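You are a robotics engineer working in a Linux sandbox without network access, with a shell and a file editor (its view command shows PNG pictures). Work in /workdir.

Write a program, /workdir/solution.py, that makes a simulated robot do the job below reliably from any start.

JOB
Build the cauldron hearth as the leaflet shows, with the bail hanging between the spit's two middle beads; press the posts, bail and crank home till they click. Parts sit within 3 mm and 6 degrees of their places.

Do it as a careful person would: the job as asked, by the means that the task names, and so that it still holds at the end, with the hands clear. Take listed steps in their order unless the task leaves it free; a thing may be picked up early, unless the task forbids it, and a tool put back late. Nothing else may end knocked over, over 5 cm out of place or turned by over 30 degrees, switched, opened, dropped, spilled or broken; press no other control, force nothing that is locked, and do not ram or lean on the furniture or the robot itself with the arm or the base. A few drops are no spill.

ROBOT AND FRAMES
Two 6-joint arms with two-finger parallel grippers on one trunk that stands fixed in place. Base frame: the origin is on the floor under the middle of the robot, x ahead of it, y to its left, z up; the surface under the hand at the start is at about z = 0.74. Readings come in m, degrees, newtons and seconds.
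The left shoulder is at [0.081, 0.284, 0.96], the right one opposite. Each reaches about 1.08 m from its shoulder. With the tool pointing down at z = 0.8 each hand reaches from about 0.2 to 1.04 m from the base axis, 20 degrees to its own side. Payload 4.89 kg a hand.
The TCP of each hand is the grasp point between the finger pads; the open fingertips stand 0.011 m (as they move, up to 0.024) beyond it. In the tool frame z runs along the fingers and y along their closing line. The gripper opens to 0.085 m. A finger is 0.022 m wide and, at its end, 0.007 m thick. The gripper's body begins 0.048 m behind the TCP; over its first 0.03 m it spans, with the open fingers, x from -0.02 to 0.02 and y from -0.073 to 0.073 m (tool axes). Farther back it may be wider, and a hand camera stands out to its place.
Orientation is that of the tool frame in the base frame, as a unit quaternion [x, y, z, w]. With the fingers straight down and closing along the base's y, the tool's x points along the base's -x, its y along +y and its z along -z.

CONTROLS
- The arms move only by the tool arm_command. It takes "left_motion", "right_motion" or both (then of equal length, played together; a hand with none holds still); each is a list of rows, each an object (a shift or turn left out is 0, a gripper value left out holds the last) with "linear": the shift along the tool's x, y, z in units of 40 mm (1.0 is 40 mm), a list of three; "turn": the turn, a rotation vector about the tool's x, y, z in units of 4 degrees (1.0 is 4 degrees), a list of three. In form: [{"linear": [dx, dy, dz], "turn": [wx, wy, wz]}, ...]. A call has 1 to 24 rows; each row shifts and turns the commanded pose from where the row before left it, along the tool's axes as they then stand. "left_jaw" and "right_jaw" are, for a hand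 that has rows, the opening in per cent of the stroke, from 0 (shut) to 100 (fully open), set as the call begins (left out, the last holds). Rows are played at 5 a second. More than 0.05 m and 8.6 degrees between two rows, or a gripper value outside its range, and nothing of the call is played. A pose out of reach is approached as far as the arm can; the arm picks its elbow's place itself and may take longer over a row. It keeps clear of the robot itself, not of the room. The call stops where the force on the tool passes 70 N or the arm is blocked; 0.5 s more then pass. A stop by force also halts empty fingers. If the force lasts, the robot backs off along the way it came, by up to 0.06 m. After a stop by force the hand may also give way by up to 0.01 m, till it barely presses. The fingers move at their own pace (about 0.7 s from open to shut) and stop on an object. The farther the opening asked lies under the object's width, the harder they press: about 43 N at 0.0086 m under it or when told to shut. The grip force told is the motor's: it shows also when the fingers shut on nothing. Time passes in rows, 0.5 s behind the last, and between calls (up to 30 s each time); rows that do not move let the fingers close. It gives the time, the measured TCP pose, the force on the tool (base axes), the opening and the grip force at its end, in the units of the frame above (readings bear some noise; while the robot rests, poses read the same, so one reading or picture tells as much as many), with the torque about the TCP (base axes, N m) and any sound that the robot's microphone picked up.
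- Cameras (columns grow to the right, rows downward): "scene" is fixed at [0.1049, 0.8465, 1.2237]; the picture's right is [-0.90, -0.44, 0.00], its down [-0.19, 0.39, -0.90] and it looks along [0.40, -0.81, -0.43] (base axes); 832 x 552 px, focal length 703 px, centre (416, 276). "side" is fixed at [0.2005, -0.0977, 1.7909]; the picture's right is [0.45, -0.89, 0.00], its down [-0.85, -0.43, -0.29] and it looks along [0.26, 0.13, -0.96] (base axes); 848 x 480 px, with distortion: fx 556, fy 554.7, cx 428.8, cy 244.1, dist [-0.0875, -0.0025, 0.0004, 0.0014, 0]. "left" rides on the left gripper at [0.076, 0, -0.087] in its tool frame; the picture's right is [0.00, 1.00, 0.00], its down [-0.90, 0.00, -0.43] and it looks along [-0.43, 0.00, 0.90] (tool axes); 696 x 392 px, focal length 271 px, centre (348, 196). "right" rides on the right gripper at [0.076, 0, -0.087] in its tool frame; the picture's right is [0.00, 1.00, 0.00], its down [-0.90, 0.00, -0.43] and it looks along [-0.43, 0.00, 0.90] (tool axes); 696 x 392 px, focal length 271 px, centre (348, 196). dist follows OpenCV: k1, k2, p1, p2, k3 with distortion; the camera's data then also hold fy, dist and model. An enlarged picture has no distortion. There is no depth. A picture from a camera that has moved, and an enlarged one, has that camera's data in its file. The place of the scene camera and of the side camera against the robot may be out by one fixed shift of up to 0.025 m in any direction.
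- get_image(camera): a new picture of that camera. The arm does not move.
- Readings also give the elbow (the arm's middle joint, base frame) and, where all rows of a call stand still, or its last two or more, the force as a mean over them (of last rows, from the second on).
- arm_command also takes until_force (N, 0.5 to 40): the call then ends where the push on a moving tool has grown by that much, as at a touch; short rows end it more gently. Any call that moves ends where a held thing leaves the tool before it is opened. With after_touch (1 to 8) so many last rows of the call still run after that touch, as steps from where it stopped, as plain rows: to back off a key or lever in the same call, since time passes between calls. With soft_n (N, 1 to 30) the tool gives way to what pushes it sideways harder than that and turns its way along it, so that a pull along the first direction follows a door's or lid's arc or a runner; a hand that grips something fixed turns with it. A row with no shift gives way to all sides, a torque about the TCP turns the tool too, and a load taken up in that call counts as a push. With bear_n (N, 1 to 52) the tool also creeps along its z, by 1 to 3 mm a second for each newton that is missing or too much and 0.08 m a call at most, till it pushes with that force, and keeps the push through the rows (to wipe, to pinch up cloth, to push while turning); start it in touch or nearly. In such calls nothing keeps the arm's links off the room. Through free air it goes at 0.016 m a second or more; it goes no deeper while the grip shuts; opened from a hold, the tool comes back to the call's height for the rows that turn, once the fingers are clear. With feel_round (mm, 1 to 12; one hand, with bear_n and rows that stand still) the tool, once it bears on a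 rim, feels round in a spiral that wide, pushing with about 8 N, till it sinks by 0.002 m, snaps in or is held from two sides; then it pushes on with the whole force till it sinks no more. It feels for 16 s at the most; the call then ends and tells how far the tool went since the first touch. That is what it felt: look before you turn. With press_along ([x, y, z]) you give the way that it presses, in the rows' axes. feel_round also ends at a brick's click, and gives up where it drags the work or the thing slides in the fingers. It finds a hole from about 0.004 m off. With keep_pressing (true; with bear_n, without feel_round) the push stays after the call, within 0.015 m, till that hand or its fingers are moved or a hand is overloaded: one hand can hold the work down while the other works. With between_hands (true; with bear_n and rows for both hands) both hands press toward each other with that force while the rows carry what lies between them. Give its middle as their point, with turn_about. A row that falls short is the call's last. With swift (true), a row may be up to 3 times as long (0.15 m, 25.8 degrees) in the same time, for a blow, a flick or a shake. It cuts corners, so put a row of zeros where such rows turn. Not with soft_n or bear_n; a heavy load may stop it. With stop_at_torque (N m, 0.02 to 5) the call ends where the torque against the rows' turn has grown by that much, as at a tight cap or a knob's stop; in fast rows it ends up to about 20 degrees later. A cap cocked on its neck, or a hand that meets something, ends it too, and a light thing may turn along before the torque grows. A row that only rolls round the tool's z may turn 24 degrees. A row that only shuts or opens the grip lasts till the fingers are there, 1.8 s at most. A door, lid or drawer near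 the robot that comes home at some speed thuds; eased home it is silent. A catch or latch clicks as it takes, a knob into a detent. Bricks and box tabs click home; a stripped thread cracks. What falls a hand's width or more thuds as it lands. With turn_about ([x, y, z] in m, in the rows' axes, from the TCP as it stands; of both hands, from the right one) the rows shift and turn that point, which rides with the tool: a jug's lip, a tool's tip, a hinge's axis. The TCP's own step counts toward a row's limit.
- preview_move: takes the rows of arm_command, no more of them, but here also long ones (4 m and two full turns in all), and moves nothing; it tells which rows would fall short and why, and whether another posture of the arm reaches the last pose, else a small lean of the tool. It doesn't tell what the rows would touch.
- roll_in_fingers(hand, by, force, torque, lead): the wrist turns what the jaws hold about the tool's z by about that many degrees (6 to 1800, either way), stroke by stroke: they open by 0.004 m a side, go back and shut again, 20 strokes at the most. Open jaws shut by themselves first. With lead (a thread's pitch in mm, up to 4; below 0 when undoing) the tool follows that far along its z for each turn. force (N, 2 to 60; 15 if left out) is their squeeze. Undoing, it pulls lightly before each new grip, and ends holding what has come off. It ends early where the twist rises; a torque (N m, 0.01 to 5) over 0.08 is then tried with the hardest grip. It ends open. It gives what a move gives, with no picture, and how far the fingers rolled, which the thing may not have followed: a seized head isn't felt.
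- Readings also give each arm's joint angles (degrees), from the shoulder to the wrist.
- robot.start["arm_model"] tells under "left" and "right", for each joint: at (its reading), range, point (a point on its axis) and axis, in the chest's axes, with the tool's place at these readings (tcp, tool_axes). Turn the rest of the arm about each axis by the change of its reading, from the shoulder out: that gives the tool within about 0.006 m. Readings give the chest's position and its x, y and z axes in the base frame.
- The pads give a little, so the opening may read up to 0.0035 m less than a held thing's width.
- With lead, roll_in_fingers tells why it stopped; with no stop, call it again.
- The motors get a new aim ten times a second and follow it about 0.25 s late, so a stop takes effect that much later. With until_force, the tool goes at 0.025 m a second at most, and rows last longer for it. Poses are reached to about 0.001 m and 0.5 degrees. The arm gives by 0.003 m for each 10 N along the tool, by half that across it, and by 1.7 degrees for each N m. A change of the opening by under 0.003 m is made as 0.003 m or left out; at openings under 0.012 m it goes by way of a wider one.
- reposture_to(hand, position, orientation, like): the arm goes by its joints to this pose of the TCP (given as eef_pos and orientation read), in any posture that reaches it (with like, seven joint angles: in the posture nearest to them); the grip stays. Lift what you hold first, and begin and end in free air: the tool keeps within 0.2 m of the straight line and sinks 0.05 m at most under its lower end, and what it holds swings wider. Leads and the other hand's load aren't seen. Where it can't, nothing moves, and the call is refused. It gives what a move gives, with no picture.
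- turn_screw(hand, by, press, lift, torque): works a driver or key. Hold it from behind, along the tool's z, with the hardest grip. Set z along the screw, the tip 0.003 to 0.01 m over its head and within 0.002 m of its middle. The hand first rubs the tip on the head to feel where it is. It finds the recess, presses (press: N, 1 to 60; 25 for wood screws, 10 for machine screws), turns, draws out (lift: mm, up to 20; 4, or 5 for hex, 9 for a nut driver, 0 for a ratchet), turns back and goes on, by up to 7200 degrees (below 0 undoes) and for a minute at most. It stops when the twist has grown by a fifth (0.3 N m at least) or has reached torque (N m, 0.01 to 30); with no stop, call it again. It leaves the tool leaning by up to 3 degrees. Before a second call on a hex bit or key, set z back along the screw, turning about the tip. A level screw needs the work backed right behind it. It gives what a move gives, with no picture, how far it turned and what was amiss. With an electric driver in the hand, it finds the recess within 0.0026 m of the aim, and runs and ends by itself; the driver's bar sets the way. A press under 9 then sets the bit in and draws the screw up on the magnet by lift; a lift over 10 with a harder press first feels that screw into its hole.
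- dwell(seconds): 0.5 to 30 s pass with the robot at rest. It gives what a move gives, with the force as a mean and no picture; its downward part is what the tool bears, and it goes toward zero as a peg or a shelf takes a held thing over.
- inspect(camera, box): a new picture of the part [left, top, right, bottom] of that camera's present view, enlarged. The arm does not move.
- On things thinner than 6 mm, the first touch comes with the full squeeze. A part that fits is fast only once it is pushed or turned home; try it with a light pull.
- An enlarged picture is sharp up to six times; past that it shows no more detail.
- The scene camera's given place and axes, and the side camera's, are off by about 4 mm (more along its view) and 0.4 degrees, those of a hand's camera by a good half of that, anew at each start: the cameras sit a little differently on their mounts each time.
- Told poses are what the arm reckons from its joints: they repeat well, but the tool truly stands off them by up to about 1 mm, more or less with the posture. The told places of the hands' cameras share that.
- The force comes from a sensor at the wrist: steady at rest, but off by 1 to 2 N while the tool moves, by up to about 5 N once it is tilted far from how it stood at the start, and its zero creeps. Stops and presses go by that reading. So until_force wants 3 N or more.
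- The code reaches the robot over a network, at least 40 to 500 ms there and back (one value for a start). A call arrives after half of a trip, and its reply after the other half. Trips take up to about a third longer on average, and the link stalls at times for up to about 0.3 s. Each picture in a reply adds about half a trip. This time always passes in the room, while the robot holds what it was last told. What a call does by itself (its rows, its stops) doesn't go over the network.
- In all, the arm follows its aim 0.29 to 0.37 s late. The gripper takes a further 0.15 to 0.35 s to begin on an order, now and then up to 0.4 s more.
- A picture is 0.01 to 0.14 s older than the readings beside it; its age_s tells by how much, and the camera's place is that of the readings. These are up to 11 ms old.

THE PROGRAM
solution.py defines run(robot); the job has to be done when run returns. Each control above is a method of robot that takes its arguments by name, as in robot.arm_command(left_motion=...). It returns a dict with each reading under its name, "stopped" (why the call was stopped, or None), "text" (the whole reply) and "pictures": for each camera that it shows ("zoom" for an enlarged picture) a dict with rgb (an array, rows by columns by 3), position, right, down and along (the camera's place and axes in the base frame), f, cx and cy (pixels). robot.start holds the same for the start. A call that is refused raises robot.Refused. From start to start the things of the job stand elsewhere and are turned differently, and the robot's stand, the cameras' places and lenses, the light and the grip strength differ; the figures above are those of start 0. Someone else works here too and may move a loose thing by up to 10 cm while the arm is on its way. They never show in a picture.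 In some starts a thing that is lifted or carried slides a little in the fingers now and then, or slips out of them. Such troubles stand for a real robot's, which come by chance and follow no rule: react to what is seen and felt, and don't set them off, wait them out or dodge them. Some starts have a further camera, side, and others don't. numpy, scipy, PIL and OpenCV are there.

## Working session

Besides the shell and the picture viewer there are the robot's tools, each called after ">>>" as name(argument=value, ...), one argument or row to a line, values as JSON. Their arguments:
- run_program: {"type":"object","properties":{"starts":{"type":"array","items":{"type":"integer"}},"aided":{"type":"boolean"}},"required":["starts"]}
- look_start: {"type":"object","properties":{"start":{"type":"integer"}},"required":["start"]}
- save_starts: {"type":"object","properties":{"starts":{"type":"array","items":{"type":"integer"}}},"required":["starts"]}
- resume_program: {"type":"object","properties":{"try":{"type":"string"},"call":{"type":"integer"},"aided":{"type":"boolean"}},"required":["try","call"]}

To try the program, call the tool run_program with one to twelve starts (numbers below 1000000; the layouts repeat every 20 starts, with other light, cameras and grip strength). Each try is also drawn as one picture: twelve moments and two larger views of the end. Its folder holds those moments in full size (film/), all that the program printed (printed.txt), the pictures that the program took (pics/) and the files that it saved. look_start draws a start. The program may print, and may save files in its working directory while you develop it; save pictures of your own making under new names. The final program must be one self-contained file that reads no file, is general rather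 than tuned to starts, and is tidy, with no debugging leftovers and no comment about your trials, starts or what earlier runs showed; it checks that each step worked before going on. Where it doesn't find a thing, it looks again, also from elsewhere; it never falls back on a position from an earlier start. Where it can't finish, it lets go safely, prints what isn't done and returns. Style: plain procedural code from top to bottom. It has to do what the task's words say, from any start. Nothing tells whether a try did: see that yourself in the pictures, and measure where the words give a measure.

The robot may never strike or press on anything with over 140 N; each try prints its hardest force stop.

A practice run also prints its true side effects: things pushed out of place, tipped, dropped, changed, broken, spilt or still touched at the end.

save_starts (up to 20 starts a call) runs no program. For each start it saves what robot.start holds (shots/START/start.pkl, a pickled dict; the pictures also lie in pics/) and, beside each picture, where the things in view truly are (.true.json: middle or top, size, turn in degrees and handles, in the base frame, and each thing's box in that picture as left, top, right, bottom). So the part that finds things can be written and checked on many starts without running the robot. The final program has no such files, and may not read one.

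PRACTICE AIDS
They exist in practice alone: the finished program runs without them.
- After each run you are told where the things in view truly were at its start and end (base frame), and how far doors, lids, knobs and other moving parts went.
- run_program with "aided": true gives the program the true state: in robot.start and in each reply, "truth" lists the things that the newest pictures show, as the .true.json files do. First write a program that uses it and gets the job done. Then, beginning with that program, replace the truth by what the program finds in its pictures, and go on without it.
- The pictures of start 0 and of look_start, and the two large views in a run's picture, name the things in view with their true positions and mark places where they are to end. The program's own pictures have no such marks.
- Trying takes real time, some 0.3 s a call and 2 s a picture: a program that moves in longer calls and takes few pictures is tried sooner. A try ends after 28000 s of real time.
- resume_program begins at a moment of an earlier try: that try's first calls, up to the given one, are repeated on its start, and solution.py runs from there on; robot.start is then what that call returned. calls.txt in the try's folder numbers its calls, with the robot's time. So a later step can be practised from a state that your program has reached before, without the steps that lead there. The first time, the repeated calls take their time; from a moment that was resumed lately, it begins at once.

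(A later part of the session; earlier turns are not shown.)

```bash
cd /workdir/dev; cat src/60_plan.py
```

```text
# ---------------------------------------------------------------- planning moves and grips

HIGH = 1.12


def hand_boxes(width, spread):
    """Boxes (low and high corner, tool frame) round the half of the hand at y > 0, as it opens from width by spread."""
    tip, inner, outer = fingertip(width) / MM, width / 2 / MM, (width + spread) / 2 / MM
    return MM * np.array([[(-11, inner, tip - 38), (11, outer + 6.6, tip)],
                          [(-9.3, inner, tip - 46), (9.3, outer + 13.5, tip - 6.7)],
                          [(-20, inner, tip - 62), (20, outer + 36, tip - 33)],
                          [(-25, inner, -92), (25, 80, tip - 47)],
                          [(-25, 0, -100), (25, 50, -48)],
                          [(-46, 0, -200), (46, 46, -76)],
                          [(-62, 0, -130), (108, 24, -75)],
                          [(-70, 0, -310), (70, 70, -175)]])


def obstacles(without=()):
    """Points on all that stands above the ground, apart from these things."""
    points = np.concatenate([cloud_of(ROOM['leaflet'], ROOM['base'], *beside(THINGS, *without))] + ROOM['holders'])
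    return cKDTree(points[points[:, 2] > ground(points) + 1.5 * MM])


def clearance(T, boxes, around, load=None):
    """How far the hand at T, with its load (points in the tool's frame), is from the obstacles and from the ground."""
    local = apply(inv(T), around.data)
    local[:, 1] = abs(local[:, 1])
    local = local[((local > boxes.min((0, 1)) - 0.03) & (local < boxes.max((0, 1)) + 0.03)).all(1)][:, None]
    gap = np.linalg.norm(np.maximum(np.maximum(boxes[:, 0] - local, local - boxes[:, 1]), 0), axis=2).min(initial=0.03)
    shares = np.indices((3, 3, 2)).reshape(3, -1).T[:, None] / [2, 2, 1]
    points = (boxes[:, 0] + shares * (boxes[:, 1] - boxes[:, 0])).reshape(-1, 3)
    points = apply(T, np.r_[points, points * [1, -1, 1]])
    if load is not None:
        gap = min(gap, around.query(apply(T, load), distance_upper_bound=0.03)[0].min())
        points = np.r_[points, apply(T, load)]
    return gap, (points[:, 2] - ground(points)).min()


def carried(hand):
    """What the hand holds, with all that hangs on it."""
    return family(hand['load']) if hand['load'] else []


def raised(T, z):
    return shift(0, 0, z - T[2, 3]) @ T


def route(hand, T, opening, step=0.045):
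    """Poses from where the tool is to T, by the lowest way that is free. None if there is none.

    A load is carried higher by as much as it may sag in the fingers.
    """
    start, end, here = hand['joints'], joints_for(hand, T, spare=2), hand['pose']
    if end is None:
        return None
    misfit = twist_between(forward(hand, start)[0], here)
    shares = np.linspace(0, 1, int(max(abs(end - start).max() / 6, length((T - here)[:3, 3]) / 0.025)) + 2)
    arc = [nudged(forward(hand, start + (end - start) * s)[0], misfit * (1 - s)) for s in shares[:-1]] + [T]
    aside = unit(np.cross((T - here)[:3, 3], Z))
    boxes = hand_boxes(min(hand['width'], opening), abs(hand['width'] - opening))
    around, load = obstacles(carried(hand)), None
    if hand['load']:
        move_thing(hand['load'], here @ hand['grip'])
        load = apply(inv(here), cloud_of(*carried(hand))[::3])
    least = min([MM] + [0.5 * min(clearance(P, boxes, around, load)) for P in (here, T)])

    def free(P):
        need = min([0.013] + [least + 0.3 * length((P - corner)[:2, 3]) for corner in (here, T)])
        return min(clearance(P, boxes, around, load)) >= need

    def through(corners):
        legs = [(A, B) for A, B in zip([here] + corners, corners + [T]) if length(twist_between(A, B)) > 1e-5]
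        if all(free(P) for A, B in legs[::-1] for P in between(A, B, 0.015)) and reachable(hand, corners):
            return [P for A, B in legs for P in between(A, B, step, 180 * step)] or [T]
        return None

    bulges = (0, 0.06, -0.06, 0.12, -0.12) if length((T - here)[:2, 3]) > 0.05 else (0,)
    ways = [(level, bulge) for level in np.arange(min(here[2, 3], T[2, 3]), HIGH + 0.08, 0.02) for bulge in bulges]
    for level, bulge in sorted(ways, key=lambda way: way[0] + abs(way[1]) * (0.15 if hand['load'] else 5)):
        corners = [shift(aside * bulge * min(1, 1.4 * np.sin(np.pi * s))) @ raised(P, max(P[2, 3], level)) for s, P in zip(shares, arc)]
        poses = through(corners)
        if poses:
            return len(carried(hand)) == 1 and through([shift(hand['sag'] * Z) @ P for P in corners]) or poses
    return None


def reachable(hand, poses):
    joints = hand['joints']
    for T in poses:
        joints = joints_for(hand, T, joints, 0)
        if joints is None:
            return False
    return True


def travel(hand, T, opening=None):
    """Moves to T by a free way, if need be after a step aside from under what stands over the hand."""
    step, width = (0.045, 0.03, 0.012)[min(2, len(carried(hand)))], hand['width'] if opening is None else opening
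    poses = route(hand, T, width, step)
    spots = [shift(0.08 * bearing(a)) @ hand['pose'] for a in range(0, 360, 45)]
    for spot in [] if poses else sorted(spots, key=lambda spot: -length(spot[:3, 3] - middle_of(ROOM['base']))):
        aside = route(hand, spot, hand['width'], step)
        if aside:
            sweep(hand, aside)
            poses = route(hand, T, width, step)
            break
    if poses is None:
        hand['barred'] += [] if hand['load'] else [T]
        raise Trouble(f'the {hand["name"]} hand has no free way')
    sweep(hand, poses, opening)
    if length(twist_between(hand['pose'], T)) > 0.005:
        settle(hand, T)


def parking(hand):
    return shift(0.62, 0.56 * hand['side'], HIGH) @ DOWN


def park(hand):
    if length(twist_between(hand['pose'], parking(hand))) > 0.02:
        travel(hand, parking(hand))


def hold(point, width, depth, spins=(0,), lean=0, swing=168, ways=None, cost=0.0, roll=0):
    """Grips round a point (mm) of a part: the fingers close along its y, rolled about x or spun about z, and reach depth beyond it.

    They lean about the closing line, by up to swing degrees more or less.
    ways: (lean, depth, the pads' offset sideways, cost) for each grip.
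    """
    pads = [(depth * share, offset, 4 * (1 - share) ** 2 + abs(offset) / 12) for share in (1, 0.6, 0.25) for offset in (0, 6, -6)]
    pads += [(min(1.5, depth), side * (11 - min(1.5, depth)), 4) for side in (1, -1)]
    ways = ways or [(lean + a, deep, offset, extra + min(abs(a) / 40, 1.3) ** 2)
                    for a in range(-swing, swing + 1, 12) for deep, offset, extra in pads]
    return [dict(tool=at(*point) @ turn(X, roll) @ turn(Z, spin) @ turn(Y, a) @ DOWN @ at(offset, 0, deep - fingertip(width * MM) / MM),
                 width=width * MM, cost=cost + extra) for spin in spins for a, deep, offset, extra in ways]


def across_crank(side, skew):
    """Grips on the hub and the handle of a crank that lies on this side, its arm sloping down by skew degrees."""
    point = np.array([20.8, 0, 12]) - 12.1 * bearing(side * skew)
    return sum((hold(point, 30.6, 2.2, (side * (90 + skew) + spin,), lean, 48, cost=abs(skew - 10) / 12)
                for spin, lean in ((0, 90), (180, -90))), [])


def fits_round(name, grip):
    """Whether the hand meets the part with nothing but the faces of its pads."""
    local, boxes = apply(inv(grip['tool']), KINDS[name]['cloud'])[:, None], hand_boxes(grip['width'], 8 * MM)
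    local[..., 1] = abs(local[..., 1])
    return not ((local > boxes[:, 0] + MM) & (local < boxes[:, 1] - MM)).all(2).any()


GRIPS = {name: [grip for grip in grips if fits_round(name, grip)] for name, grips in {
    'light': hold((0, 0, 10), 35.6, 4),
    'stone': hold((0, 0, 7.5), 21.6, 5) + hold((0, 0, 4.5), 21.4, 3, cost=2),
    'pumpkin': hold((0, 0, 9.5), 27.2, 5.5),
    'broom': hold((0, 0, 62), 4.8, 12) + [grip for z in (55, 80, 42) for grip in hold((0, 0, z), 4.8, 3, cost=1 + (z != 55))],
    'headstone': hold((0, 0, 26), 6, 12) + hold((0, 0, 22), 28, 3, (90,), cost=2) + hold((0, 0, 8), 28, 3, (90,), cost=3)
    + hold((0, 0, 15.3), 49.7, 3, cost=4, roll=90),
    'post': hold((0, 0, 124), 6, 12) + hold((0, 0, 90), 6, 8, cost=2)
    + [grip for z in (90, 65, 108, 38) for grip in hold((0, 0, z), 16.4 - z / 50, 2.4, (90,), cost=2 + abs(z - 90) / 25)],
    'full cauldron': hold((0, 0, 85), 2.8, 10) + hold((0, 0, 22), 56.8, 8, range(0, 180, 30), cost=3) + hold((0, 0, 33), 73, 5, (90,), cost=4),
    'plug': hold((0, 0, 40.5), 14, 3.5, (0, 30), swing=12) + hold((0, 0, 19), 38.8, 8, (0, 15, 30, 45), cost=2),
    'bail': hold((0, 0, 56), 2.8, 10) + hold((0, 0, 20), 66.8, 5, (90,), cost=2)
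    + [grip for x in (16, -16) for grip in hold((x, 0, 44), 2.8, 4, cost=2)]
    + hold((0, 0, 20), 66.8, 0, (90,), ways=[(a + b, 0.2, 10.8 * np.sign(a), 6) for a in (32, -32, 44, -44) for b in (90, -90)]),
    'spit': hold((0, 0, 93), 3.3, 0, (180,), ways=[(-75, 7, 0, 0), (-90, 7, 0, 1), (-75, 2.5, 0, 2), (-90, 4, 0, 3)])
    + [grip for z in (93, 78, 35, -35, -75) for grip in hold((0, 0, z), 3.3, 3, cost=5 + 2 * (z != 93))],
    'big gear': hold((0, 0, 3), 10.8, 0, ways=[(34, 0, 11, 0)]) + hold((0, 0, 1.2), 36.6, 4, lean=6, cost=4) + hold((0, 0, 7), 10.8, 3.5, swing=48, cost=2),
    'little gear': hold((0, 0, 3), 10.4, 0, ways=[(34, 0, 11, 0)]) + hold((0, 0, 1.2), 24.6, 4, cost=4) + hold((0, 0, 7), 10.4, 3.5, swing=48, cost=2),
    'crank': [grip for side in (1, -1) for skew in (10, 22, -2) for grip in across_crank(side, skew)]
    + hold((8.5, 0, 2), 31, 3, (90, -90), cost=3)
    + [grip for roll in (0, 90, -90) for grip in hold((0, 0, 7), 14, 4, (0, 180), swing=48, cost=3, roll=roll)],
}.items()}


def alike(name, step=15):
    """The turns about its z that leave a thing as it was."""
    symmetry = KINDS[name]['symmetry']
    return [turn(Z, a) for a in np.arange(0, 360, 360 / symmetry if symmetry else step)]


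def way_out(T):
    """The direction nearest to up in which the open fingers slide off what they held."""
    return unit(Z - T[2, 1] * T[:3, 1])


def tilt_cost(rise):
    """What speaks against a tool whose z axis has this upward part."""
    tilt = np.degrees(np.arccos(np.clip(-rise, -1, 1)))
    return (tilt / 35) ** 2 if tilt < 66 else np.inf


def best_of(hand, options, boxes, around, spare=6):
    """The cost and the number of the best of these options, each a pose of the tool and the way to get clear of it.

    spare: the degrees that the joints have to have left; the room that the hand needs grows with it.
    """
    best, least = (np.inf, None), MM * np.array([0.1 * spare, 0.4 * spare - 1.8])
    for k, (T, away) in enumerate(options):
        if tilt_cost(T[2, 2]) >= best[0]:
            continue
        room = clearance(T, boxes, around)
        cost = tilt_cost(T[2, 2]) + 2 * max(0, 1 - room[0] / 0.008)
        joints = joints_for(hand, T, spare=spare) if (room > least).all() and cost < best[0] else None
        if joints is not None:
            cost += 0.3 * (joints[5] / 120) ** 2 + abs(joints[5] - hand['joints'][5]) / 400 + max(0, 36 - joints[2]) / 3
            if cost < best[0] and joints_for(hand, shift(away) @ T, joints, spare) is not None and all(
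                    (clearance(shift(away * share) @ T, boxes, around) > least).all() for share in (0.25, 0.5, 1)):
                best = (cost, k)
    return best


def loosened(width):
    return max(width + 6 * MM, 14 * MM)


def best_goal(hand, goals, grip, width, around, spare=6):
    """The cost and the number of the goal at which a thing with this pose in the tool is best let go."""
    options = [(T @ inv(grip), 0.03 * (T[:3, 2] if T[2, 3] > ROOM['table'] + 0.1 else Z)) for T in goals]
    return best_of(hand, options, hand_boxes(width, loosened(width) - width), around, spare)


def plan_grip(thing, goals, hands, leeway=1.2):
    """The best hand and grip, within this leeway in cost, to take a thing and put it at one of the goals. Or None."""
    around, best, plans = obstacles(family(thing)), dict(cost=np.inf), []
    level = turn(Z, 0 if thing['kind']['symmetry'] else heading(thing['pose'][2, :3]))
    poses = [thing['pose'] @ level @ spin for spin in alike(thing['name'])]
    ups = [np.array([T[2, :3] for T in group]) for group in (poses, goals)]
    for grip in GRIPS[thing['name']]:
        least = sum(tilt_cost((up @ grip['tool'][:3, 2]).min()) for up in ups)
        for hand in hands:
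            cost = grip['cost'] + max(0, -8 * hand['side'] * (middle_of(thing) - middle_of(ROOM['base']))[1])
            plans.append(dict(grip, cost=cost, least=cost + least, hand=hand))
    for plan in sorted(plans, key=lambda plan: plan['least']):
        if plan['least'] == np.inf or 'hand' in best and plan['least'] + leeway >= best['cost']:
            break
        hand, width = plan['hand'], plan['width']
        options = [(T @ plan['tool'], 0.045 * way_out(T @ plan['tool'])) for T in poses]
        cost, k = best_of(hand, options, hand_boxes(width, loosened(width + 4 * MM) - width), around)
        cost += plan['cost']
        if cost < best['cost']:
            cost += best_goal(hand, goals, inv(plan['tool']), width, around)[0]
        if cost < best['cost']:
            best = dict(plan, cost=cost, pose=options[k][0], goals=goals)
    return best if 'hand' in best else None
```

```bash
cd /workdir/dev; cat src/30_parts.py; cat src/40_fit.py
```

```text
# ---------------------------------------------------------------- the kit (sizes in mm)

ON_EDGE = turn(X, 90)
PEGS = dict(stone=[36 * bearing(72 * k)[:2] for k in range(5)], broom=[(46, 76)], pumpkin=[(-46, 76), (-46, -76)])
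PLUG_SEAT = at(0, 0, 11.5) @ turn(Z, 30)
BAIL_SEAT = at(0, 0, 31.5)


def kind(pieces, colour=None, core=(0,), drawn=(), crease=50, symmetry=0, rests=(Z,), gap=2.5, rough=(0, 0), holder=(), twins=()):
    """A kind of thing. core: the pieces that have its colour. symmetry: how many turns about z look alike, 0 if all.

    rests: for each way that it can lie, which of its directions is up. twins: turns that leave it looking nearly the same.
    holder: what it stands in, the first way up, till it is taken out and becomes the kind under 'bare'.
    """
    inner = []
    for k in core:
        points = cloud([pieces[k]], gap)
        for corners, _ in holder:
            points = points[((points < corners.min(0) - MM) | (points > corners.max(0) + MM)).any(1)]
        for point in points[np.random.default_rng(1).choice(len(points), 48 // len(core))]:
            inner.append(points[np.linalg.norm(points - point, axis=1) < 8 * MM].mean(0))
    points = cloud(pieces, gap)
    middle = (points.min(0) + points.max(0)) / 2
    entry = dict(form=shape(pieces + list(holder), drawn, crease, rough), colour=colour, core=np.array(inner), cloud=points,
                 middle=middle, centre=points.mean(0), radius=np.linalg.norm(points - middle, axis=1).max(),
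                 symmetry=symmetry, rests=rests, twins=twins, lift=0.0)
    if holder:
        stand = cloud(holder)
        entry.update(rests=rests[:1], holder=stand, lift=(points @ rests[0]).min() - (stand @ rests[0]).min(),
                     bare=kind(pieces, colour, core, drawn, crease, symmetry, rests[1:], gap, rough, (), twins))
    return entry


def cut_out(half, thickness):
    return placed(plate(mirrored(half), -thickness / 2, thickness / 2), ON_EDGE)


def gear(inner, outer, colour, rests):
    rim = lathe([(inner + 1, 0), (outer, 0), (outer, 2.4), (inner, 2.4), (inner, 0), (inner + 1, 0)])
    hub = lathe([(3, 0), (5.4, 0), (5.4, 9.6), (5, 10), (2.4, 10), (1.9, 9.5), (1.9, 0.5), (2.4, 0), (3, 0)], 24)
    teeth = [(outer + 1) * bearing(a) for a in range(0, 360, 8)]
    entry = kind([rim, hub], colour, (0, 0, 1), crease=35, rough=(1, outer - 0.5), rests=rests)
    entry['cloud'] = np.r_[entry['cloud'], np.multiply(teeth, MM), (teeth + 2.4 * Z) * MM]
    return entry


def catalogue():
    peg = lathe([(2.95, 0), (2.95, 6.4), (2.35, 7)], 12)
    bead = [(5.8 * np.cos(a), 5.5 * np.sin(a)) for a in np.radians(np.arange(-67.5, 90, 22.5))]
    dome = [(14 * np.cos(a), 26.2 + 14 * np.sin(a)) for a in np.radians(np.arange(0, 90, 15))]
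    bubble = lathe([(3.2 * np.cos(a), 3.2 * np.sin(a)) for a in np.radians(np.arange(0, 90, 22.5))], 16)
    lug = lathe([(4.4, 27.5), (4.4, 38), (2.2, 38), (2.2, 29)], 16)
    pot = [lathe([(12, 5), (20.5, 8.7), (27.4, 18.2), (28.95, 26.2), (27, 34.8), (23.4, 42.5), (25.4, 44.5),
                  (25.4, 46.3), (25.1, 47), (21, 47), (20, 45.9), (20, 11.5)])]
    pot += [placed(lug, at(x, 0)) for x in (-32.1, 32.1)]
    pot += [placed(lathe([(2, 0), (3, 8)], 10), turn(Z, a) @ at(15.7, 0)) for a in (45, 135, 225, 315)]
    plug = [lathe([(18, 0), (19.4, 1.5), (19.4, 29.6), (18, 31.1), (7.05, 31.2), (7.05, 42), (5, 48.2)])]
    plug += [placed(bubble, turn(Z, a) @ at(13.25, 0, 31)) for a in range(0, 360, 60)]
    bail = [rod((x, 0, 25.5), (0, 0, 62.3), 1.4) for x in (-32, 32)] + [rod((x, 0, 0), (x, 0, 25.5), 1.4) for x in (-32, 32)]
    askew = [turn(Z, a) for a in (9, -9, 18, -18)]
    return {
        'mat': kind([block((-259, 259), (-359, 359), (-6, 0))], 'mat', symmetry=2, gap=40),
        'leaflet': kind([placed(block((0, 3), (-210, 210), (8, 305)), turn(Y, 30)), block((0, 197), (-210, 210), (0, 2)),
                         placed(plate([(8, 2), (190, 2), (125, 200)], -150, 150), ON_EDGE)], 'white', symmetry=1, gap=10),
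        'base': kind([block((-66, 66), (-100, 100), (-16, 0))] + [placed(peg, at(*p)) for p in sum(PEGS.values(), [])],
                     'slate', symmetry=1, gap=3.5,
                     drawn=[ring(18.4, 0), oblong(0, 72, 12.15, 3.15), oblong(0, -72, 12.15, 3.15),
                            oblong(48, -72, 3.15, 9.15)]),
        'light': kind([lathe([(16.8, 0), (18, 1.2), (18, 13.8), (16.8, 15)]),
                       lathe([(2.4, 15), (4, 19), (3.6, 24), (0.2, 33)], 12)], 'ember', crease=35,
                      rests=(Z, X, X - Z)),
        'stone': kind([lathe([(9.7, 0), (10.7, 4.3), (10.6, 10), (8.7, 13.3), (5, 15)], 24)], 'grey', crease=60, rough=(0.7, 4.5),
                      drawn=[ring(3.1, 0)], rests=(Z, X, -Z)),
        'pumpkin': kind([lathe([(10, 0), (12.5, 3.7), (13.8, 9.4), (12.5, 15.4), (8.5, 19.3), (3, 20)], 24),
                         lathe([(2.2, 19), (2.2, 25)], 10)], 'orange', crease=60, rough=(0.5, 4.5),
                        drawn=[ring(3.1, 0)], rests=(Z, X, 0.7 * X - Z)),
        'broom': kind([lathe([(10.7, 0), (9.8, 13.8), (6.8, 27.2), (4.5, 33.4)], 24),
                       lathe([(2.33, 33.4), (2.33, 92)], 12)], 'straw', crease=60, rough=(0.45, 4),
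                      rests=(Z, X + 0.09 * Z)),
        'headstone': kind([cut_out([(9, -9.5), (9, 0), (14, 0)] + dome + [(0, 40.2)], 6)], 'white', symmetry=2,
                          rests=(Z, Z, Y), holder=[block((-15.3, 15.3), (-9.3, 9.3), (-9.5, 0))]),
        'post': kind([cut_out([(11, -9.5), (12, -8.5), (12, 0), (18, 0), (18, 5), (8, 22), (7, 120), (12, 144), (7.5, 144),
                               (1.85, 134), (1.85, 131.3), (0.8, 130)], 6)], 'brown', symmetry=2, rests=(Z, Y, Z),
                     holder=[block((-24.3, 24.3), (-9.3, 9.3), (-9.5, 14.5))]),
        'cauldron': kind(pot, 'black', (0, 0, 1, 2), crease=40, symmetry=2, twins=askew),
        'full cauldron': kind(pot + [placed(piece, PLUG_SEAT) for piece in plug] + [placed(piece, BAIL_SEAT) for piece in bail],
                              'black', (0, 0, 1, 2), crease=40, symmetry=2, rests=(Z, Y), twins=askew),
        'plug': kind(plug, 'green', crease=35, symmetry=6, rests=(Z, X, X - 0.77 * Z), twins=[turn(Z, a) for a in (15, 30, 45)]),
        'bail': kind(bail, 'wire', (0, 1), symmetry=2, rests=(Z, Y, Z), gap=1.5,
                     holder=[block((x - 7, x + 7), (-7, 7), (0, 14)) for x in (-32, 32)]),
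        'spit': kind([placed(lathe(bead, 20), at(0, 0, z)) for z in (-63.3, -7.4, 7.4, 63.3)]
                     + [lathe([(1.65, -84), (1.65, 108)], 16)], 'red', (0, 1, 2, 3), rests=(X, X), twins=[turn(X, 180)],
                     holder=[block((-15.5, 4), (-10, 10), (z - 4, z + 4)) for z in (-35, 35)]),
        'big gear': gear(13.1, 17.5, 'brass', (Z, -Z)),
        'little gear': gear(8.7, 11.5, 'steel', (Z, -Z, X - Z)),
        'crank': kind([lathe([(7, 0), (7, 13), (6, 14)]), block((5, 22.7), (-3.25, 3.25), (0.5, 5)),
                       placed(lathe([(3.2, 0.3), (3.2, 18.3), (2.5, 19)], 20), at(20.8, 0))], 'red', (0, 0, 1, 2),
                      crease=35, symmetry=1, gap=1.5,
                      rests=(Y - 0.186 * X, -Y - 0.186 * X, Z, 0.2 * X - Z)),
    }


KINDS = catalogue()
KINDS['post']['bare']['colour'] = 'bark'

# ---------------------------------------------------------------- fitting shapes to pictures

def as_view(picture, camera):
    told = shift(picture['position'])
    axes = np.column_stack([picture['right'], picture['down'], picture['along']])
    told[:3, :3] = Rotation.from_matrix(axes).as_matrix()
    lab = cv2.cvtColor(picture['rgb'].astype(np.float32) / 255, cv2.COLOR_RGB2Lab)
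    return dict(pose=told @ camera['correction'], told=told, camera=camera, f=picture['f'], rgb=picture['rgb'],
                centre=np.array([picture['cx'], picture['cy']]) - 0.5,
                lab=cv2.GaussianBlur(lab, (0, 0), 0.8) * np.float32([1, 1.5, 1.5]), screens=[])


def project(view, points):
    """Pixels and depths of points of the base frame."""
    c = apply(inv(view['pose']), points)
    return c[..., :2] / np.maximum(c[..., 2:], 1e-3) * view['f'] + view['centre'], c[..., 2]


def in_picture(view, pixels, margin=3):
    size = np.array(view['rgb'].shape[1::-1])
    return ((pixels > margin) & (pixels < size - 1 - margin)).all(-1)


def sample(image, pixels):
    pixels = pixels.astype(np.float32)
    return cv2.remap(image, pixels[..., 0], pixels[..., 1], cv2.INTER_LINEAR, borderMode=cv2.BORDER_REPLICATE)


def facing(form, T, view):
    eye = apply(inv(T), view['pose'][:3, 3])
    return ((eye - form['points'][form['faces'][:, 0]]) * form['normals']).sum(1) > 0


def hidden(view, points, solids):
    """Which points lie behind one of the solids, given as (shape, pose)."""
    pixels, depth = project(view, points)
    out = np.zeros(len(points), bool)
    for form, T in solids:
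        uv, z = project(view, apply(T, form['points']))
        faces = form['faces'][facing(form, T, view) & (z[form['faces']] > 0.01).all(1)]
        corners = uv[faces]
        low, high = corners.min(1), corners.max(1)
        i, j = np.nonzero((pixels[:, :1] >= low[:, 0]) & (pixels[:, :1] <= high[:, 0])
                          & (pixels[:, 1:] >= low[:, 1]) & (pixels[:, 1:] <= high[:, 1]))
        a, b, c = corners[j].transpose(1, 0, 2)
        shares = np.c_[side_of(b, c, pixels[i]), side_of(c, a, pixels[i]), side_of(a, b, pixels[i])]
        shares /= np.minimum(shares.sum(1, keepdims=True), -1e-12)
        nearness = (shares / z[faces[j]]).sum(1)
        out[i[(shares > 0).all(1) & (nearness * (depth[i] - 0.4 * MM) > 1)]] = True
    return out


def outline(view, form, T, others=(), count=260):
    """Points on the visible edges of a shape: its frame's coordinates and each edge's normal in the picture."""
    front = facing(form, T, view)[form['beside']]
    shown = (front[:, 0] != front[:, 1]) | (form['sharp'] & front.any(1))
    edges = np.r_[form['edges'][shown], form['lines']]
    ends, depth = project(view, apply(T, edges))
    step = ends[:, 1] - ends[:, 0]
    span = np.linalg.norm(step, axis=1) * (depth > 0.02).all(1)
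    total = np.cumsum(span)
    marks = np.arange(0.5, min(total[-1] / 2.5, 20 * count)) * max(2.5, total[-1] / (20 * count))
    k = np.minimum(np.searchsorted(total, marks), len(span) - 1)
    points = edges[k, 1] + (edges[k, 0] - edges[k, 1]) * ((total[k] - marks) / np.maximum(span[k], 1e-9))[:, None]
    keep = np.flatnonzero(in_picture(view, project(view, apply(T, points))[0]))
    keep = keep[::len(keep) // (2 * count) + 1]
    keep = keep[~hidden(view, apply(T, points[keep]), [(form, T)] + list(others) + view['screens'])]
    return points[keep], unit(step[k[keep]] @ [[0, 1], [-1, 0]])


def edge_strength(view, pixels, normals, reach):
    """How sharply the colour changes along each normal, out to reach pixels on both sides."""
    gap = max(0.7, reach / 30)
    offsets = np.arange(-np.ceil(reach / gap) - 2, np.ceil(reach / gap) + 3) * gap
    lines = pixels[:, None] + normals[:, None] * offsets[:, None]
    along = (normals @ [[0, 1], [-1, 0]])[:, None]
    colour = sum(sample(view['lab'], lines + along * s) for s in (-3, -1.5, 0, 1.5, 3)) / 5
    sideways = (sample(view['lab'], lines + along * 1.5) - sample(view['lab'], lines - along * 1.5)) / 3
    across = np.linalg.norm(colour[:, 2:] - colour[:, :-2], axis=2) / (2 * gap)
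    strength = across - 0.5 * np.linalg.norm(sideways[:, 1:-1], axis=2)
    return offsets[1:-1], np.maximum(strength, 0) * in_picture(view, lines[:, 1:-1], 1), across


def edges_near(view, pixels, normals, reach):
    """The four clearest edges along each normal: their offsets in pixels and their clearness from 0 to 1."""
    offsets, strength, across = edge_strength(view, pixels, normals, reach)
    before, here, after = across[:, :-2], across[:, 1:-1], across[:, 2:]
    peaks = np.where((here > before) & (here >= after), strength[:, 1:-1], 0)
    exact = offsets[1:-1] + (offsets[1] - offsets[0]) * (after - before) / np.maximum(
        2 * (2 * here - before - after), 1e-6)
    best = np.argsort(-peaks, axis=1)[:, :4]
    peaks = np.take_along_axis(peaks, best, 1)
    return np.take_along_axis(exact, best, 1) * (peaks > 0), peaks ** 2 / (peaks ** 2 + 1.2 ** 2)


def body(form, T, slack_mm, slack_degrees, axes=None, only_in=None):
    """A shape to be fitted, with how far it may be off along and about the axes of a pose, or else the base frame's."""
    axes = shift(T[:3, 3]) if axes is None else axes
    slack = np.r_[np.ones(3) * slack_mm * MM, np.radians(np.ones(3) * slack_degrees)]
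    carry = np.eye(6)
    carry[:3, 3:] = np.cross(np.eye(3), axes[:3, 3] - T[:3, 3]).T
    carry = np.kron(np.eye(2), axes[:3, :3].T) @ carry / slack[:, None]
    return dict(form=form, pose=T, guess=T, trust=carry.T @ carry, only_in=only_in)


def merit(item):
    """The score of a fitted body, less something if it has strayed by over three times its slack."""
    stray = twist_between(item['guess'], item['pose'])
    return item['score'] - 0.05 * max(0, np.sqrt(stray @ item['trust'] @ stray) - 3)


def matches(view, item, others, reach):
    """Edges near a body's outline (offsets in m), and how a shift or turn of the body changes the offsets."""
    local, normals = outline(view, item['form'], item['pose'], others)
    if len(local) < 8:
        return None
    points = apply(item['pose'], local)
    pixels, depth = project(view, points)
    pixel, (rough, beyond) = np.median(depth) / view['f'], item['form']['rough']
    offsets, clearness = edges_near(view, pixels, normals, max(3.0, reach / pixel, 2.5 * rough / pixel))
    push = np.c_[normals, -(normals * (pixels - view['centre'])).sum(1) / view['f']] @ view['pose'][:3, :3].T
    return dict(points=points, push=push, offsets=offsets * (depth / view['f'])[:, None], clearness=clearness,
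                blur=np.maximum(pixel, rough * (np.hypot(local[:, :1], local[:, 1:2]) > beyond)))


def lever(match, origin):
    return np.c_[match['push'], np.cross(match['points'] - origin, match['push'])]


def fit(views, bodies, reach=3 * MM, cameras=()):
    """Moves the bodies till their outlines lie on the pictures' edges, and scores each by the share that does.

    cameras: (views, slack in mm, slack in degrees) for views whose common camera may be off too.
    """
    cameras = [(group, body(None, np.eye(4), mm, degrees)) for group, mm, degrees in cameras]
    unknowns = list(bodies) + [error for _, error in cameras]
    size = 6 * len(unknowns)
    reaches = [reach * 0.6 ** k for k in range(12) if reach * 0.6 ** k > 0.5 * MM] + [0.5 * MM, 0.4 * MM]
    for reach in reaches:
        found = []
        for view in views:
            present = [b for b in bodies if b['only_in'] is None or b['only_in'] is view]
            for item in present:
                n = [b is item for b in bodies].index(True)
                match = matches(view, item, [(b['form'], b['pose']) for b in present if b is not item], reach)
                if match is None:
                    continue
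                J = np.zeros((len(match['points']), size))
                J[:, 6 * n:6 * n + 6] = lever(match, item['pose'][:3, 3])
                for k, (group, _) in enumerate(cameras, len(bodies)):
                    if any(view is member for member in group):
                        J[:, 6 * k:6 * k + 6] = -lever(match, view['pose'][:3, 3]) @ np.kron(
                            np.eye(2), view['pose'][:3, :3])
                found.append((item, match, J))
        step = np.zeros(size)
        for width in reach * np.array([0.6, 0.5, 0.4, 0.35]):
            H, g = np.zeros((size, size)), np.zeros(size)
            for n, item in enumerate(unknowns):
                H[6 * n:6 * n + 6, 6 * n:6 * n + 6] = item['trust']
                g[6 * n:6 * n + 6] = item['trust'] @ twist_between(item['pose'], item['guess'])
            for _, match, J in found:
                spread = np.maximum(width, 0.7 * match['blur'])
                odds = match['clearness'] * np.exp(-0.5 * ((match['offsets'] - (J @ step)[:, None]) / spread) ** 2)
                odds *= min(1.0, 60 / len(J)) / (odds.sum(1, keepdims=True) + 0.15) / spread ** 2
                H += J.T @ (J * odds.sum(1)[:, None])
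                g += J.T @ (odds * match['offsets']).sum(1)
            step = np.linalg.solve(H, g)
        for n, item in enumerate(unknowns):
            item['pose'] = nudged(item['pose'], step[6 * n:6 * n + 6])
            item['doubt'] = np.sqrt(np.diag(np.linalg.inv(H))[6 * n:6 * n + 6])
        for k, (group, _) in enumerate(cameras, len(bodies)):
            for view in group:
                view['pose'] = view['pose'] @ nudged(np.eye(4), step[6 * k:6 * k + 6])
    for item in bodies:
        hits = [(m['clearness'] * (abs(m['offsets'] - (J @ step)[:, None]) < np.maximum(0.3 * MM, m['blur']))).max(1)
                for owner, m, J in found if owner is item]
        item['scores'] = [float(h.mean()) for h in hits]
        item['score'] = float(np.concatenate(hits).mean()) if hits else 0.0
```

```bash
cd /workdir/dev; cat ck.py | head -60; cat devlog.py | head -80; cat eD.py; ls ../runs/033_start54 | head -80 | tr '\n' ' '
```

```text
import sys, zlib, base64; sys.path.insert(0,'/workdir/dev')
from util import *
def boot(g, run, tag):
    load_src(g); exec(open('/workdir/dev/devlog.py').read(), g)
    g['log'] = lambda *a: print(*a); g['snap'] = lambda *a: None
    g['restore'](base64.b64encode(zlib.compress(open(f'/workdir/runs/{run}/state_{tag}.pkl','rb').read())), None)
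def scans(g, run, upto, n):
    fs=sorted(glob.glob(f'/workdir/runs/{run}/pics/*_zoom.json'), key=lambda f:int(os.path.basename(f).split('_')[0])); out=[]
    for f in fs[::-1]:
        if int(os.path.basename(f).split('_')[0])>upto: continue
        p=json.load(open(f))
        if p['position'][2]>1.15 and p['position'][0]>0.2 and p['f']<520:
            p['rgb']=cv2.imread(f[:-4]+'png')[...,::-1].copy(); out.append(g['as_view'](p,g['CAMERAS']['left' if p['position'][1]>0 else 'right']))
            if len(out)==n: break
    return out[::-1]
def show(g, views, items, path='/tmp/a.png', size=130, zoom=3):
    rows=[]
    for entry,T in items:
        ims=[]; c=g['apply'](T,entry['middle'])
        for v in (g['best_views'](c,views)*4)[:4]:
            u=g['project'](v,c)[0]; M=np.array([[zoom,0,size*zoom/2-zoom*u[0]+(zoom-1)/2*0],[0,zoom,size*zoom/2-zoom*u[1]]],float)
            im=cv2.warpAffine(v['rgb'][...,::-1].copy(),M,(int(size*zoom),int(size*zoom)),flags=cv2.INTER_CUBIC)
            for a,b in g['project'](v,g['apply'](T,g['outline'](v,entry['form'],T,count=60)[0]))[0]@M[:,:2].T+M[:,2]: cv2.circle(im,(int(a),int(b)),1,(255,0,0),-1)
            ims.append(im)
        rows.append(np.hstack(ims))
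    cv2.imwrite(path,np.vstack(rows))

import pickle, time, traceback
np.set_printoptions(precision=3, suppress=True, linewidth=220)
DEV = dict(raw=True, n=0, t0=time.time(), file=None, time=0)
def log(*a):
    if DEV['file'] is None: DEV['file'] = open('log.txt', 'w')
    print(f'[{DEV["time"]:.0f}s c{DEV.get("calls", 0)}]', *a, file=DEV['file'], flush=True)
def text(reply):
    known = ('left_', 'right_', 'chest', 'time_s', 'left joints', 'right joints')
    return ' / '.join(l for l in reply['text'].split('\n') if not l.startswith(known)).replace("the force on the tool changed by as much as was asked; the commanded pose now lies on the row's line, as far along as the tool got", 'touch')
def keep(name, view, **extra):
    pickle.dump(dict(view, lab=None, camera=dict(cast=view['camera'].get('cast'), correction=view['camera']['correction']), **extra), open(name + '.pkl', 'wb'))
    return view
def snap(name, views, bodies):
    ims = []
    if not views: return
    for view in views:
        im = (255 * (view['rgb'][..., ::-1] / 255.) ** 0.75).astype(np.uint8).copy()
        for k, b in enumerate(bodies):
            loc, _ = outline(view, b['form'], b['pose'], [(o['form'], o['pose']) for o in bodies if o is not b], count=300)
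            for u, v in project(view, apply(b['pose'], loc))[0]:
                cv2.circle(im, (int(round(u)), int(round(v))), 1, [(255, 0, 0), (255, 0, 255), (0, 160, 0), (255, 255, 0)][k % 4], -1)
        if im.shape[0] != 392: im = cv2.resize(im, None, fx=392 / im.shape[0], fy=392 / im.shape[0], interpolation=cv2.INTER_AREA)
        ims.append(im)
    DEV['n'] += 1
    tag = f'{DEV["n"]:03d}_{name.replace(" ", "")}'
    cv2.imwrite(tag + '.jpg', np.hstack(ims), [cv2.IMWRITE_JPEG_QUALITY, 88])
    if DEV.get('raw'):
        pickle.dump(dict(views=[dict(v, lab=None, camera=dict(cast=v['camera'].get('cast'))) for v in views], poses=[b['pose'] for b in bodies],
                         hands={n: {k: h[k] for k in ('pose', 'width')} for n, h in HANDS.items()}), open(tag + '.pkl', 'wb'))
class Counted:
    def __init__(self, robot): self.r, self.start, self.Refused = robot, robot.start, robot.Refused
    def __getattr__(self, name):
        def call(**kw):
            reply = getattr(self.r, name)(**kw)
            DEV['text'] = text(reply) if name == 'arm_command' else ''
            DEV['grip'] = (reply.get('left_gripper_force'), reply.get('right_gripper_force'))
            DEV['calls'] = DEV.get('calls', 0) + 1; DEV['time'] = reply.get('time_s', DEV['time'])
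            if reply.get('stopped') and 'changed by as much' not in reply['stopped']: log('   STOP', text(reply))
            elif name == 'arm_command' and ('heard' in reply['text'] or 'sound' in reply['text'] or 'click' in reply['text'] or 'thud' in reply['text']): log('   SOUND', text(reply), [k for k in reply if not k.startswith(('left', 'right', 'chest'))])
            return reply
        return call
def tw(A, B): return np.round(twist_between(A, B) * np.array([1e3] * 3 + [57.3] * 3), 1)
def checkpoint(tag):
    cams = {n: dict(c, first=dict(c['first'], camera=None, lab=None, rgb=c['first']['rgb'].shape)) for n, c in CAMERAS.items()}
    room = dict(ROOM, holders=[np.float32(h) for h in ROOM['holders']])
    with open(f'state_{tag}.pkl', 'wb') as f:
        p = pickle.Pickler(f); p.persistent_id = lambda o: next((n for n, e in all_kinds().items() if e is o), None) if type(o) is dict else None
        p.dump(dict(calls=DEV.get('calls', 0), ROOM=room, THINGS=THINGS, HANDS=HANDS, CAMERAS=cams, clicked=STATE.get('clicked')))
    log('CHECKPOINT', tag)
def restore(blob, robot):
    import base64, zlib
    import io
    u = pickle.Unpickler(io.BytesIO(zlib.decompress(base64.b64decode(blob)))); u.persistent_load = lambda n: all_kinds()[n]
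    s = u.load(); STATE['clicked'] = s['clicked']
    STATE['robot'] = robot
    ROOM.update(s['ROOM']); THINGS.extend(s['THINGS']); HANDS.update(s['HANDS']); CAMERAS.update(s['CAMERAS'])
    for c in CAMERAS.values(): c['first'].update(rgb=np.zeros(c['first']['rgb'], np.uint8), camera=c)
    DEV['calls'] = s['calls']
def all_kinds(): return dict(KINDS, **{n + '_bare': e['bare'] for n, e in KINDS.items() if 'bare' in e})

# drop test: every part is let go once on its way
_travel, CHANCE = travel, np.random.default_rng()
def travel(hand, T, opening=None):
    import sys
    thing = hand['load']
    key = 'dropped%d' % len(carried(hand))
    if thing and not thing.get(key) and sys._getframe(1).f_code.co_name in ('line_up', 'hook') :
        thing[key] = True
        if CHANCE.random() < DROPS.get(carried(hand)[-1]['name'], 0):
            poses = route(hand, T, hand['width'], (0.045, 0.03, 0.012)[min(2, len(carried(hand)))])
            if poses:
                k = int(CHANCE.integers(len(poses)))
                if k: play(hand, poses[:k])
                play(hand, (poses[k:] + poses[-1:] * 3)[:3], hand['width'] + 0.008)
                P = poses[min(k + 1, len(poses) - 1)] @ hand['grip']
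                log('DROP', carried(hand)[-1]['name'], k, len(poses), 'at', apply(inv(ROOM['base']['pose']), P[:3, 3]), 'tilt', round(angle(P[:3, 2], Z)))
                play(hand, [hand['aim']] * 2); play(hand, line(hand, at(0, 0, 150 if thing['name'] in ('post', 'broom') else 50) @ hand['aim'], 0.03), hand['width'] + 0.004); set_jaw(hand, 0)
                DEV['shot'] = thing['name']
                raise Trouble('dropped on purpose')
    return _travel(hand, T, opening)
_look_round = look_round
def look_round():
    if DEV.get('shot'):
        snap('dropped_' + DEV.pop('shot'), [look('scene', apply(ROOM['mat']['pose'], [[-0.26, -0.33, 0], [-0.26, 0.33, 0], [0.05, 0.3, 0], [0.05, -0.3, 0.15]]), 0)], [])
    return _look_round()
_push_along = push_along
def push_along(hand, thing, distance, click):
    if hand['load'] and not thing.get('shortened') and CHANCE.random() < SHORT:
        thing['shortened'] = True; distance -= 4.5 * MM; log('SHORTENED')
    return _push_along(hand, thing, distance, click)
def run(robot):
    robot = Counted(robot); connect(robot); survey(); checkpoint('survey')
    for k, step in enumerate(leaflet()[:LAST]):
        log('STEP', step[0])
        try:
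            attempt(*step[1:])
        except Trouble as trouble:
            log('FAILED', step[0], trouble); print('FAILED', step[0], trouble)
            checkpoint(f'f{k + 1}')
            for hand in HANDS.values():
                try: get_clear(hand, False)
                except Trouble: pass
            if k >= 10 and step[0] not in ('big gear', 'little gear'): break
            for t in lost() or [nearest_loose(step[0], ROOM['base']['pose'][:3, 3])]: t['on'] = ROOM['mat']
        checkpoint(f's{k + 1}')
    for hand in HANDS.values(): get_clear(hand, False)
001_refit_light.jpg 001_refit_light.pkl 002_dropped_light.jpg 002_dropped_light.pkl 003_refit_light.jpg 003_refit_light.pkl 004_measure_light.jpg 004_measure_light.pkl 005_measure_light.jpg 005_measure_light.pkl 006_sits_light.jpg 006_sits_light.pkl 007_refit_stone.jpg 007_refit_stone.pkl 008_measure_stone.jpg 008_measure_stone.pkl 009_measure_stone.jpg 009_measure_stone.pkl 010_sits_stone.jpg 010_sits_stone.pkl 011_refit_stone.jpg 011_refit_stone.pkl 012_measure_stone.jpg 012_measure_stone.pkl 013_measure_stone.jpg 013_measure_stone.pkl 014_sits_stone.jpg 014_sits_stone.pkl 015_refit_stone.jpg 015_refit_stone.pkl 016_refit_stone.jpg 016_refit_stone.pkl 017_measure_stone.jpg 017_measure_stone.pkl 018_refit_stone.jpg 018_refit_stone.pkl 019_refit_stone.jpg 019_refit_stone.pkl 020_refit_stone.jpg 020_refit_stone.pkl 021_refit_stone.jpg 021_refit_stone.pkl 022_refit_stone.jpg 022_refit_stone.pkl 023_refit_stone.jpg 023_refit_stone.pkl 024_measure_stone.jpg 024_measure_stone.pkl 025_measure_stone.jpg 025_measure_stone.pkl 026_sits_stone.jpg 026_sits_stone.pkl 027_refit_stone.jpg 027_refit_stone.pkl 028_measure_stone.jpg 028_measure_stone.pkl 029_measure_stone.jpg 029_measure_stone.pkl 030_sits_stone.jpg 030_sits_stone.pkl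 031_refit_stone.jpg 031_refit_stone.pkl 032_refit_stone.jpg 032_refit_stone.pkl 033_measure_stone.jpg 033_measure_stone.pkl 034_measure_stone.jpg 034_measure_stone.pkl 035_measure_stone.jpg 035_measure_stone.pkl 036_measure_stone.jpg 036_measure_stone.pkl 037_measure_stone.jpg 037_measure_stone.pkl 038_measure_stone.jpg 038_measure_stone.pkl 039_measure_stone.jpg 039_measure_stone.pkl 040_measure_stone.jpg 040_measure_stone.pkl 
```

```bash
cd /workdir/dev; sed -n 1,222p src/50_arm.py
```

```text
# ---------------------------------------------------------------- the arms and the cameras

DOWN = frame([0, 0, 0], -Z, -X)
MOUNT = frame([0.0758, 0, -0.0874], [-0.43, 0, 0.9028], Y)
STROKE = 0.085
JOINTS = [0, 1, 3, 4, 5, 6]
STATE = {}
HANDS = {}
CAMERAS = {}


class Trouble(Exception):
    """A step went wrong; the text says how."""


class Moved(Trouble):
    """What a part was to go on has been moved."""


def connect(robot):
    STATE['robot'] = robot
    chest = np.array(robot.start['chest position'])
    for name, side in (('left', 1), ('right', -1)):
        model = robot.start['arm_model'][name]
        axes = np.array(model['tool_axes'])
        HANDS[name] = dict(name=name, side=side, zero=np.array(model['at'])[JOINTS], load=None, sag=0.0, barred=[],
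                           limits=np.array(model['range'])[JOINTS], pivots=np.array(model['point'])[JOINTS] + chest,
                           axes=unit(np.array(model['axis'])[JOINTS]),
                           zero_pose=frame(model['tcp'] + chest, axes[2], axes[0]))
    for name in ('left', 'right', 'scene'):
        CAMERAS[name] = dict(correction=np.eye(4))
        CAMERAS[name]['first'] = as_view(robot.start['pictures'][name], CAMERAS[name])
    take_readings(robot.start)
    for hand in HANDS.values():
        hand.update(aim=hand['pose'], readings=0)


def other(hand):
    return HANDS['left' if hand['name'] == 'right' else 'right']


def take_readings(reply):
    for name, hand in HANDS.items():
        hand['pose'] = shift(reply[name + '_eef_pos'])
        hand['pose'][:3, :3] = Rotation.from_quat(reply[name + '_orientation']).as_matrix()
        hand['joints'] = np.array(reply[name + '_joint angles'])[JOINTS]
        hand['force'] = np.array(reply.get(name + '_mean force') or reply[name + '_wrist_force'])
        hand['width'], hand['squeeze'] = reply[name + '_gripper_width'], reply[name + '_gripper_force']
    STATE['clicked'] = STATE.get('clicked') or any(word in str(reply.get('heard')) for word in ('snap', 'click'))


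def forward(hand, joints):
    """The tool's pose at these joint angles, with a point on each joint's axis and those axes."""
    T, pivots, axes = np.eye(4), [], []
    turns = Rotation.from_rotvec(hand['axes'] * np.radians(joints - hand['zero'])[:, None]).as_matrix()
    for R, pivot, axis in zip(turns, hand['pivots'], hand['axes']):
        pivots.append(apply(T, pivot))
        axes.append(T[:3, :3] @ axis)
        link = shift(pivot - R @ pivot)
        link[:3, :3] = R
        T = T @ link
    return T @ hand['zero_pose'], np.array(pivots), np.array(axes)


def room_by_stand(hand, T, wrist):
    """How much room is left between the robot's own stand and the hand at T, with its wrist."""
    shoulder, back = hand['pivots'][0], apply(T, [0, 0, -0.08])
    over = np.linalg.norm(np.maximum((np.array([back, wrist]) - shoulder - [0.04, 0, -0.16]) * [1, 0, 1], 0), axis=1)
    return min(*(over - [0.11, 0.065]), length((back - shoulder)[:2]) - 0.16)


def joints_for(hand, T, near=(0, 15, 110, 125, 90, 0), spare=6):
    """The joint angles that reach T with the elbow up, or None unless they have so many degrees to spare."""
    if spare and any(length(twist_between(T, P) * [1, 1, 1, 0.1, 0.1, 0.1]) < 0.03 for P in hand['barred']):
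        return None
    joints = np.array(near, float)
    weights = np.array([1, 1, 1, 0.25, 0.25, 0.25])
    for _ in range(30):
        now, pivots, axes = forward(hand, joints)
        error = twist_between(now, T)
        if length(error * weights) < 0.5 * MM:
            break
        spin = axes[5] @ error[3:]
        if abs(spin) > 0.3:
            joints[5] += np.degrees(spin)
            continue
        J = (np.c_[np.cross(axes, now[:3, 3] - pivots), axes] * weights).T
        step = np.degrees(np.linalg.solve(J.T @ J + 1e-5 * np.eye(6), J.T @ (error * weights)))
        joints += step * min(1, 20 / abs(step).max())
    else:
        return None
    joints[5] = (joints[5] + 180) % 360 - 180
    low = np.maximum(hand['limits'][:, 0], [-125, -65, 14, -66, 12, -180]) + spare
    high = np.minimum(hand['limits'][:, 1], [62, 95, 180, 265, 168, 180]) - spare
    fits = (joints > low).all() and (joints < high).all() and room_by_stand(hand, T, pivots[4]) > 3 * MM * spare
    return joints if fits else None


def between(A, B, step=0.04, degrees=8.0):
    """Evenly spaced poses from A (left out) to B."""
    twist = twist_between(A, B)
    count = int(np.ceil(max(length(twist[:3]) / step, np.degrees(length(twist[3:])) / degrees, 0.5)))
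    return [nudged(A, twist * (k + 1) / count) for k in range(count)]


def rows_to(hand, poses):
    steps = [twist_between(np.eye(4), inv(A) @ B) for A, B in zip([hand['aim']] + poses, poses)]
    return [dict(linear=(s[:3] / 0.04).tolist(), turn=(np.degrees(s[3:]) / 4).tolist()) for s in steps]


def play(hand, poses, opening=None, **options):
    """Sends the tool on through the poses, till a call is stopped. Gives why it was, or None."""
    if opening is not None:
        options[hand['name'] + '_jaw'] = float(np.clip(100 * opening / STROKE, 0, 100))
    rows = rows_to(hand, poses)
    for k in range(0, len(rows), 24):
        try:
            reply = STATE['robot'].arm_command(**{hand['name'] + '_motion': rows[k:k + 24]}, **options)
        except STATE['robot'].Refused as refusal:
            hand.update(aim=hand['pose'], readings=0)
            raise Trouble(f'a move was refused: {refusal}')
        take_readings(reply)
        if reply['stopped'] or 'bear_n' in options:
            hand.update(aim=hand['pose'], readings=0)
            return reply['stopped']
    if length(twist_between(hand['aim'], poses[-1])) > 0.05:
        hand['readings'] = 0
    hand['aim'] = poses[-1]
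    return None


def move_both(hand, T, U):
    """A short step of this hand to T and of the other one to U."""
    second = other(hand)
    stopped = play(hand, [T] * 3, **{second['name'] + '_motion': rows_to(second, [U] * 3)})
    second.update(aim=second['pose'] if stopped else U, readings=0)
    if stopped:
        raise Trouble(f'the hands were stopped: {stopped}')


def line(hand, T, step=0.015):
    return between(hand['aim'], T, step)


def set_jaw(hand, opening):
    play(hand, [hand['aim']], opening)


def sweep(hand, poses, opening=None):
    """A move through free air. The joints move in small steps, so the aim is taken as the mean of the readings."""
    stopped = play(hand, poses + poses[-1:] * 2, opening)
    if stopped:
        raise Trouble(f'the {hand["name"]} hand was stopped: {stopped}')
    hand['readings'] += 1
    error = twist_between(hand['aim'], hand['pose'])
    hand['aim'] = nudged(hand['aim'], error / (hand['readings'] if length(error[:3]) < MM else 1))


def settle(hand, T):
    """Brings the tool to T, which is near, and corrects what the arm falls short by."""
    for _ in range(3):
        error = twist_between(hand['aim'], T)
        if length(error[:3]) < 0.15 * MM and length(error[3:]) < 0.003:
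            return
        sweep(hand, line(hand, T))
    check_place(hand, T)


def check_place(hand, T):
    if length(twist_between(hand['pose'], T)[:3]) > 3 * MM:
        hand['barred'].append(T)
        raise Trouble(f'the {hand["name"]} hand does not get to its place')


def touch(hand, T, newtons=5, step=1.5 * MM):
    """Moves straight to T, gently. True if it met something on the way."""
    return bool(play(hand, line(hand, T, step), until_force=newtons))


def bear(hand, newtons, poses=None):
    """Pushes downward with this force, on the spot or while the tool goes through the poses."""
    play(hand, poses or [hand['aim']] * int(3 + newtons / 3), bear_n=newtons, press_along=(-hand['aim'][2, :3]).tolist())


def fingertip(width):
    """How far the fingertips stand beyond the TCP at this opening."""
    return np.sqrt(0.0571 ** 2 - (width / 2 - 0.0055) ** 2) - 0.0326


def fingers(width):
    """The shape of the two fingers in the tool's frame."""
    tip, inner = fingertip(width) / MM, width / 2 / MM
    corner = [(6.5 + 4.5 * np.cos(a), tip - 4.5 + 4.5 * np.sin(a)) for a in np.radians(np.arange(0, 91, 22.5))]
    pad = plate(mirrored([(11, tip - 37.2)] + corner), inner, inner + 6.6)
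    back = block((-9.3, 9.3), (tip - 46, tip - 6.7), (inner + 6.6, inner + 13))
    return shape([placed(piece, turn(Z, a) @ ON_EDGE) for piece in (pad, back) for a in (0, 180)])


def lens(name):
    """What a camera takes in as it stands now, without taking a picture."""
    camera = CAMERAS[name]
    told = HANDS[name]['pose'] @ MOUNT if name in HANDS else camera['first']['told']
    return dict(camera['first'], pose=told @ camera['correction'])


def enlarged(name, box):
    view = as_view(STATE['robot'].inspect(camera=name, box=[int(round(v)) for v in box])['pictures']['zoom'], CAMERAS[name])
    view['screens'] = [(fingers(hand['width']), hand['pose']) for hand in HANDS.values()]
    return view


def look(name, points, margin=8 * MM):
    """A picture from this camera, enlarged round the points."""
    camera = lens(name)
    size = np.array(camera['rgb'].shape[1::-1])
    pixels, depth = project(camera, np.reshape(points, (-1, 3)))
    low, high = np.clip(pixels.min(0), 0, size), np.clip(pixels.max(0), 0, size)
    half = size * np.clip(((high - low) / 2 + margin * camera['f'] / depth.mean()) / size, 1 / 12, 0.5).max()
    middle = np.clip((low + high) / 2, half, size - half)
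    return enlarged(name, [*(middle - half), *(middle + half)])
```

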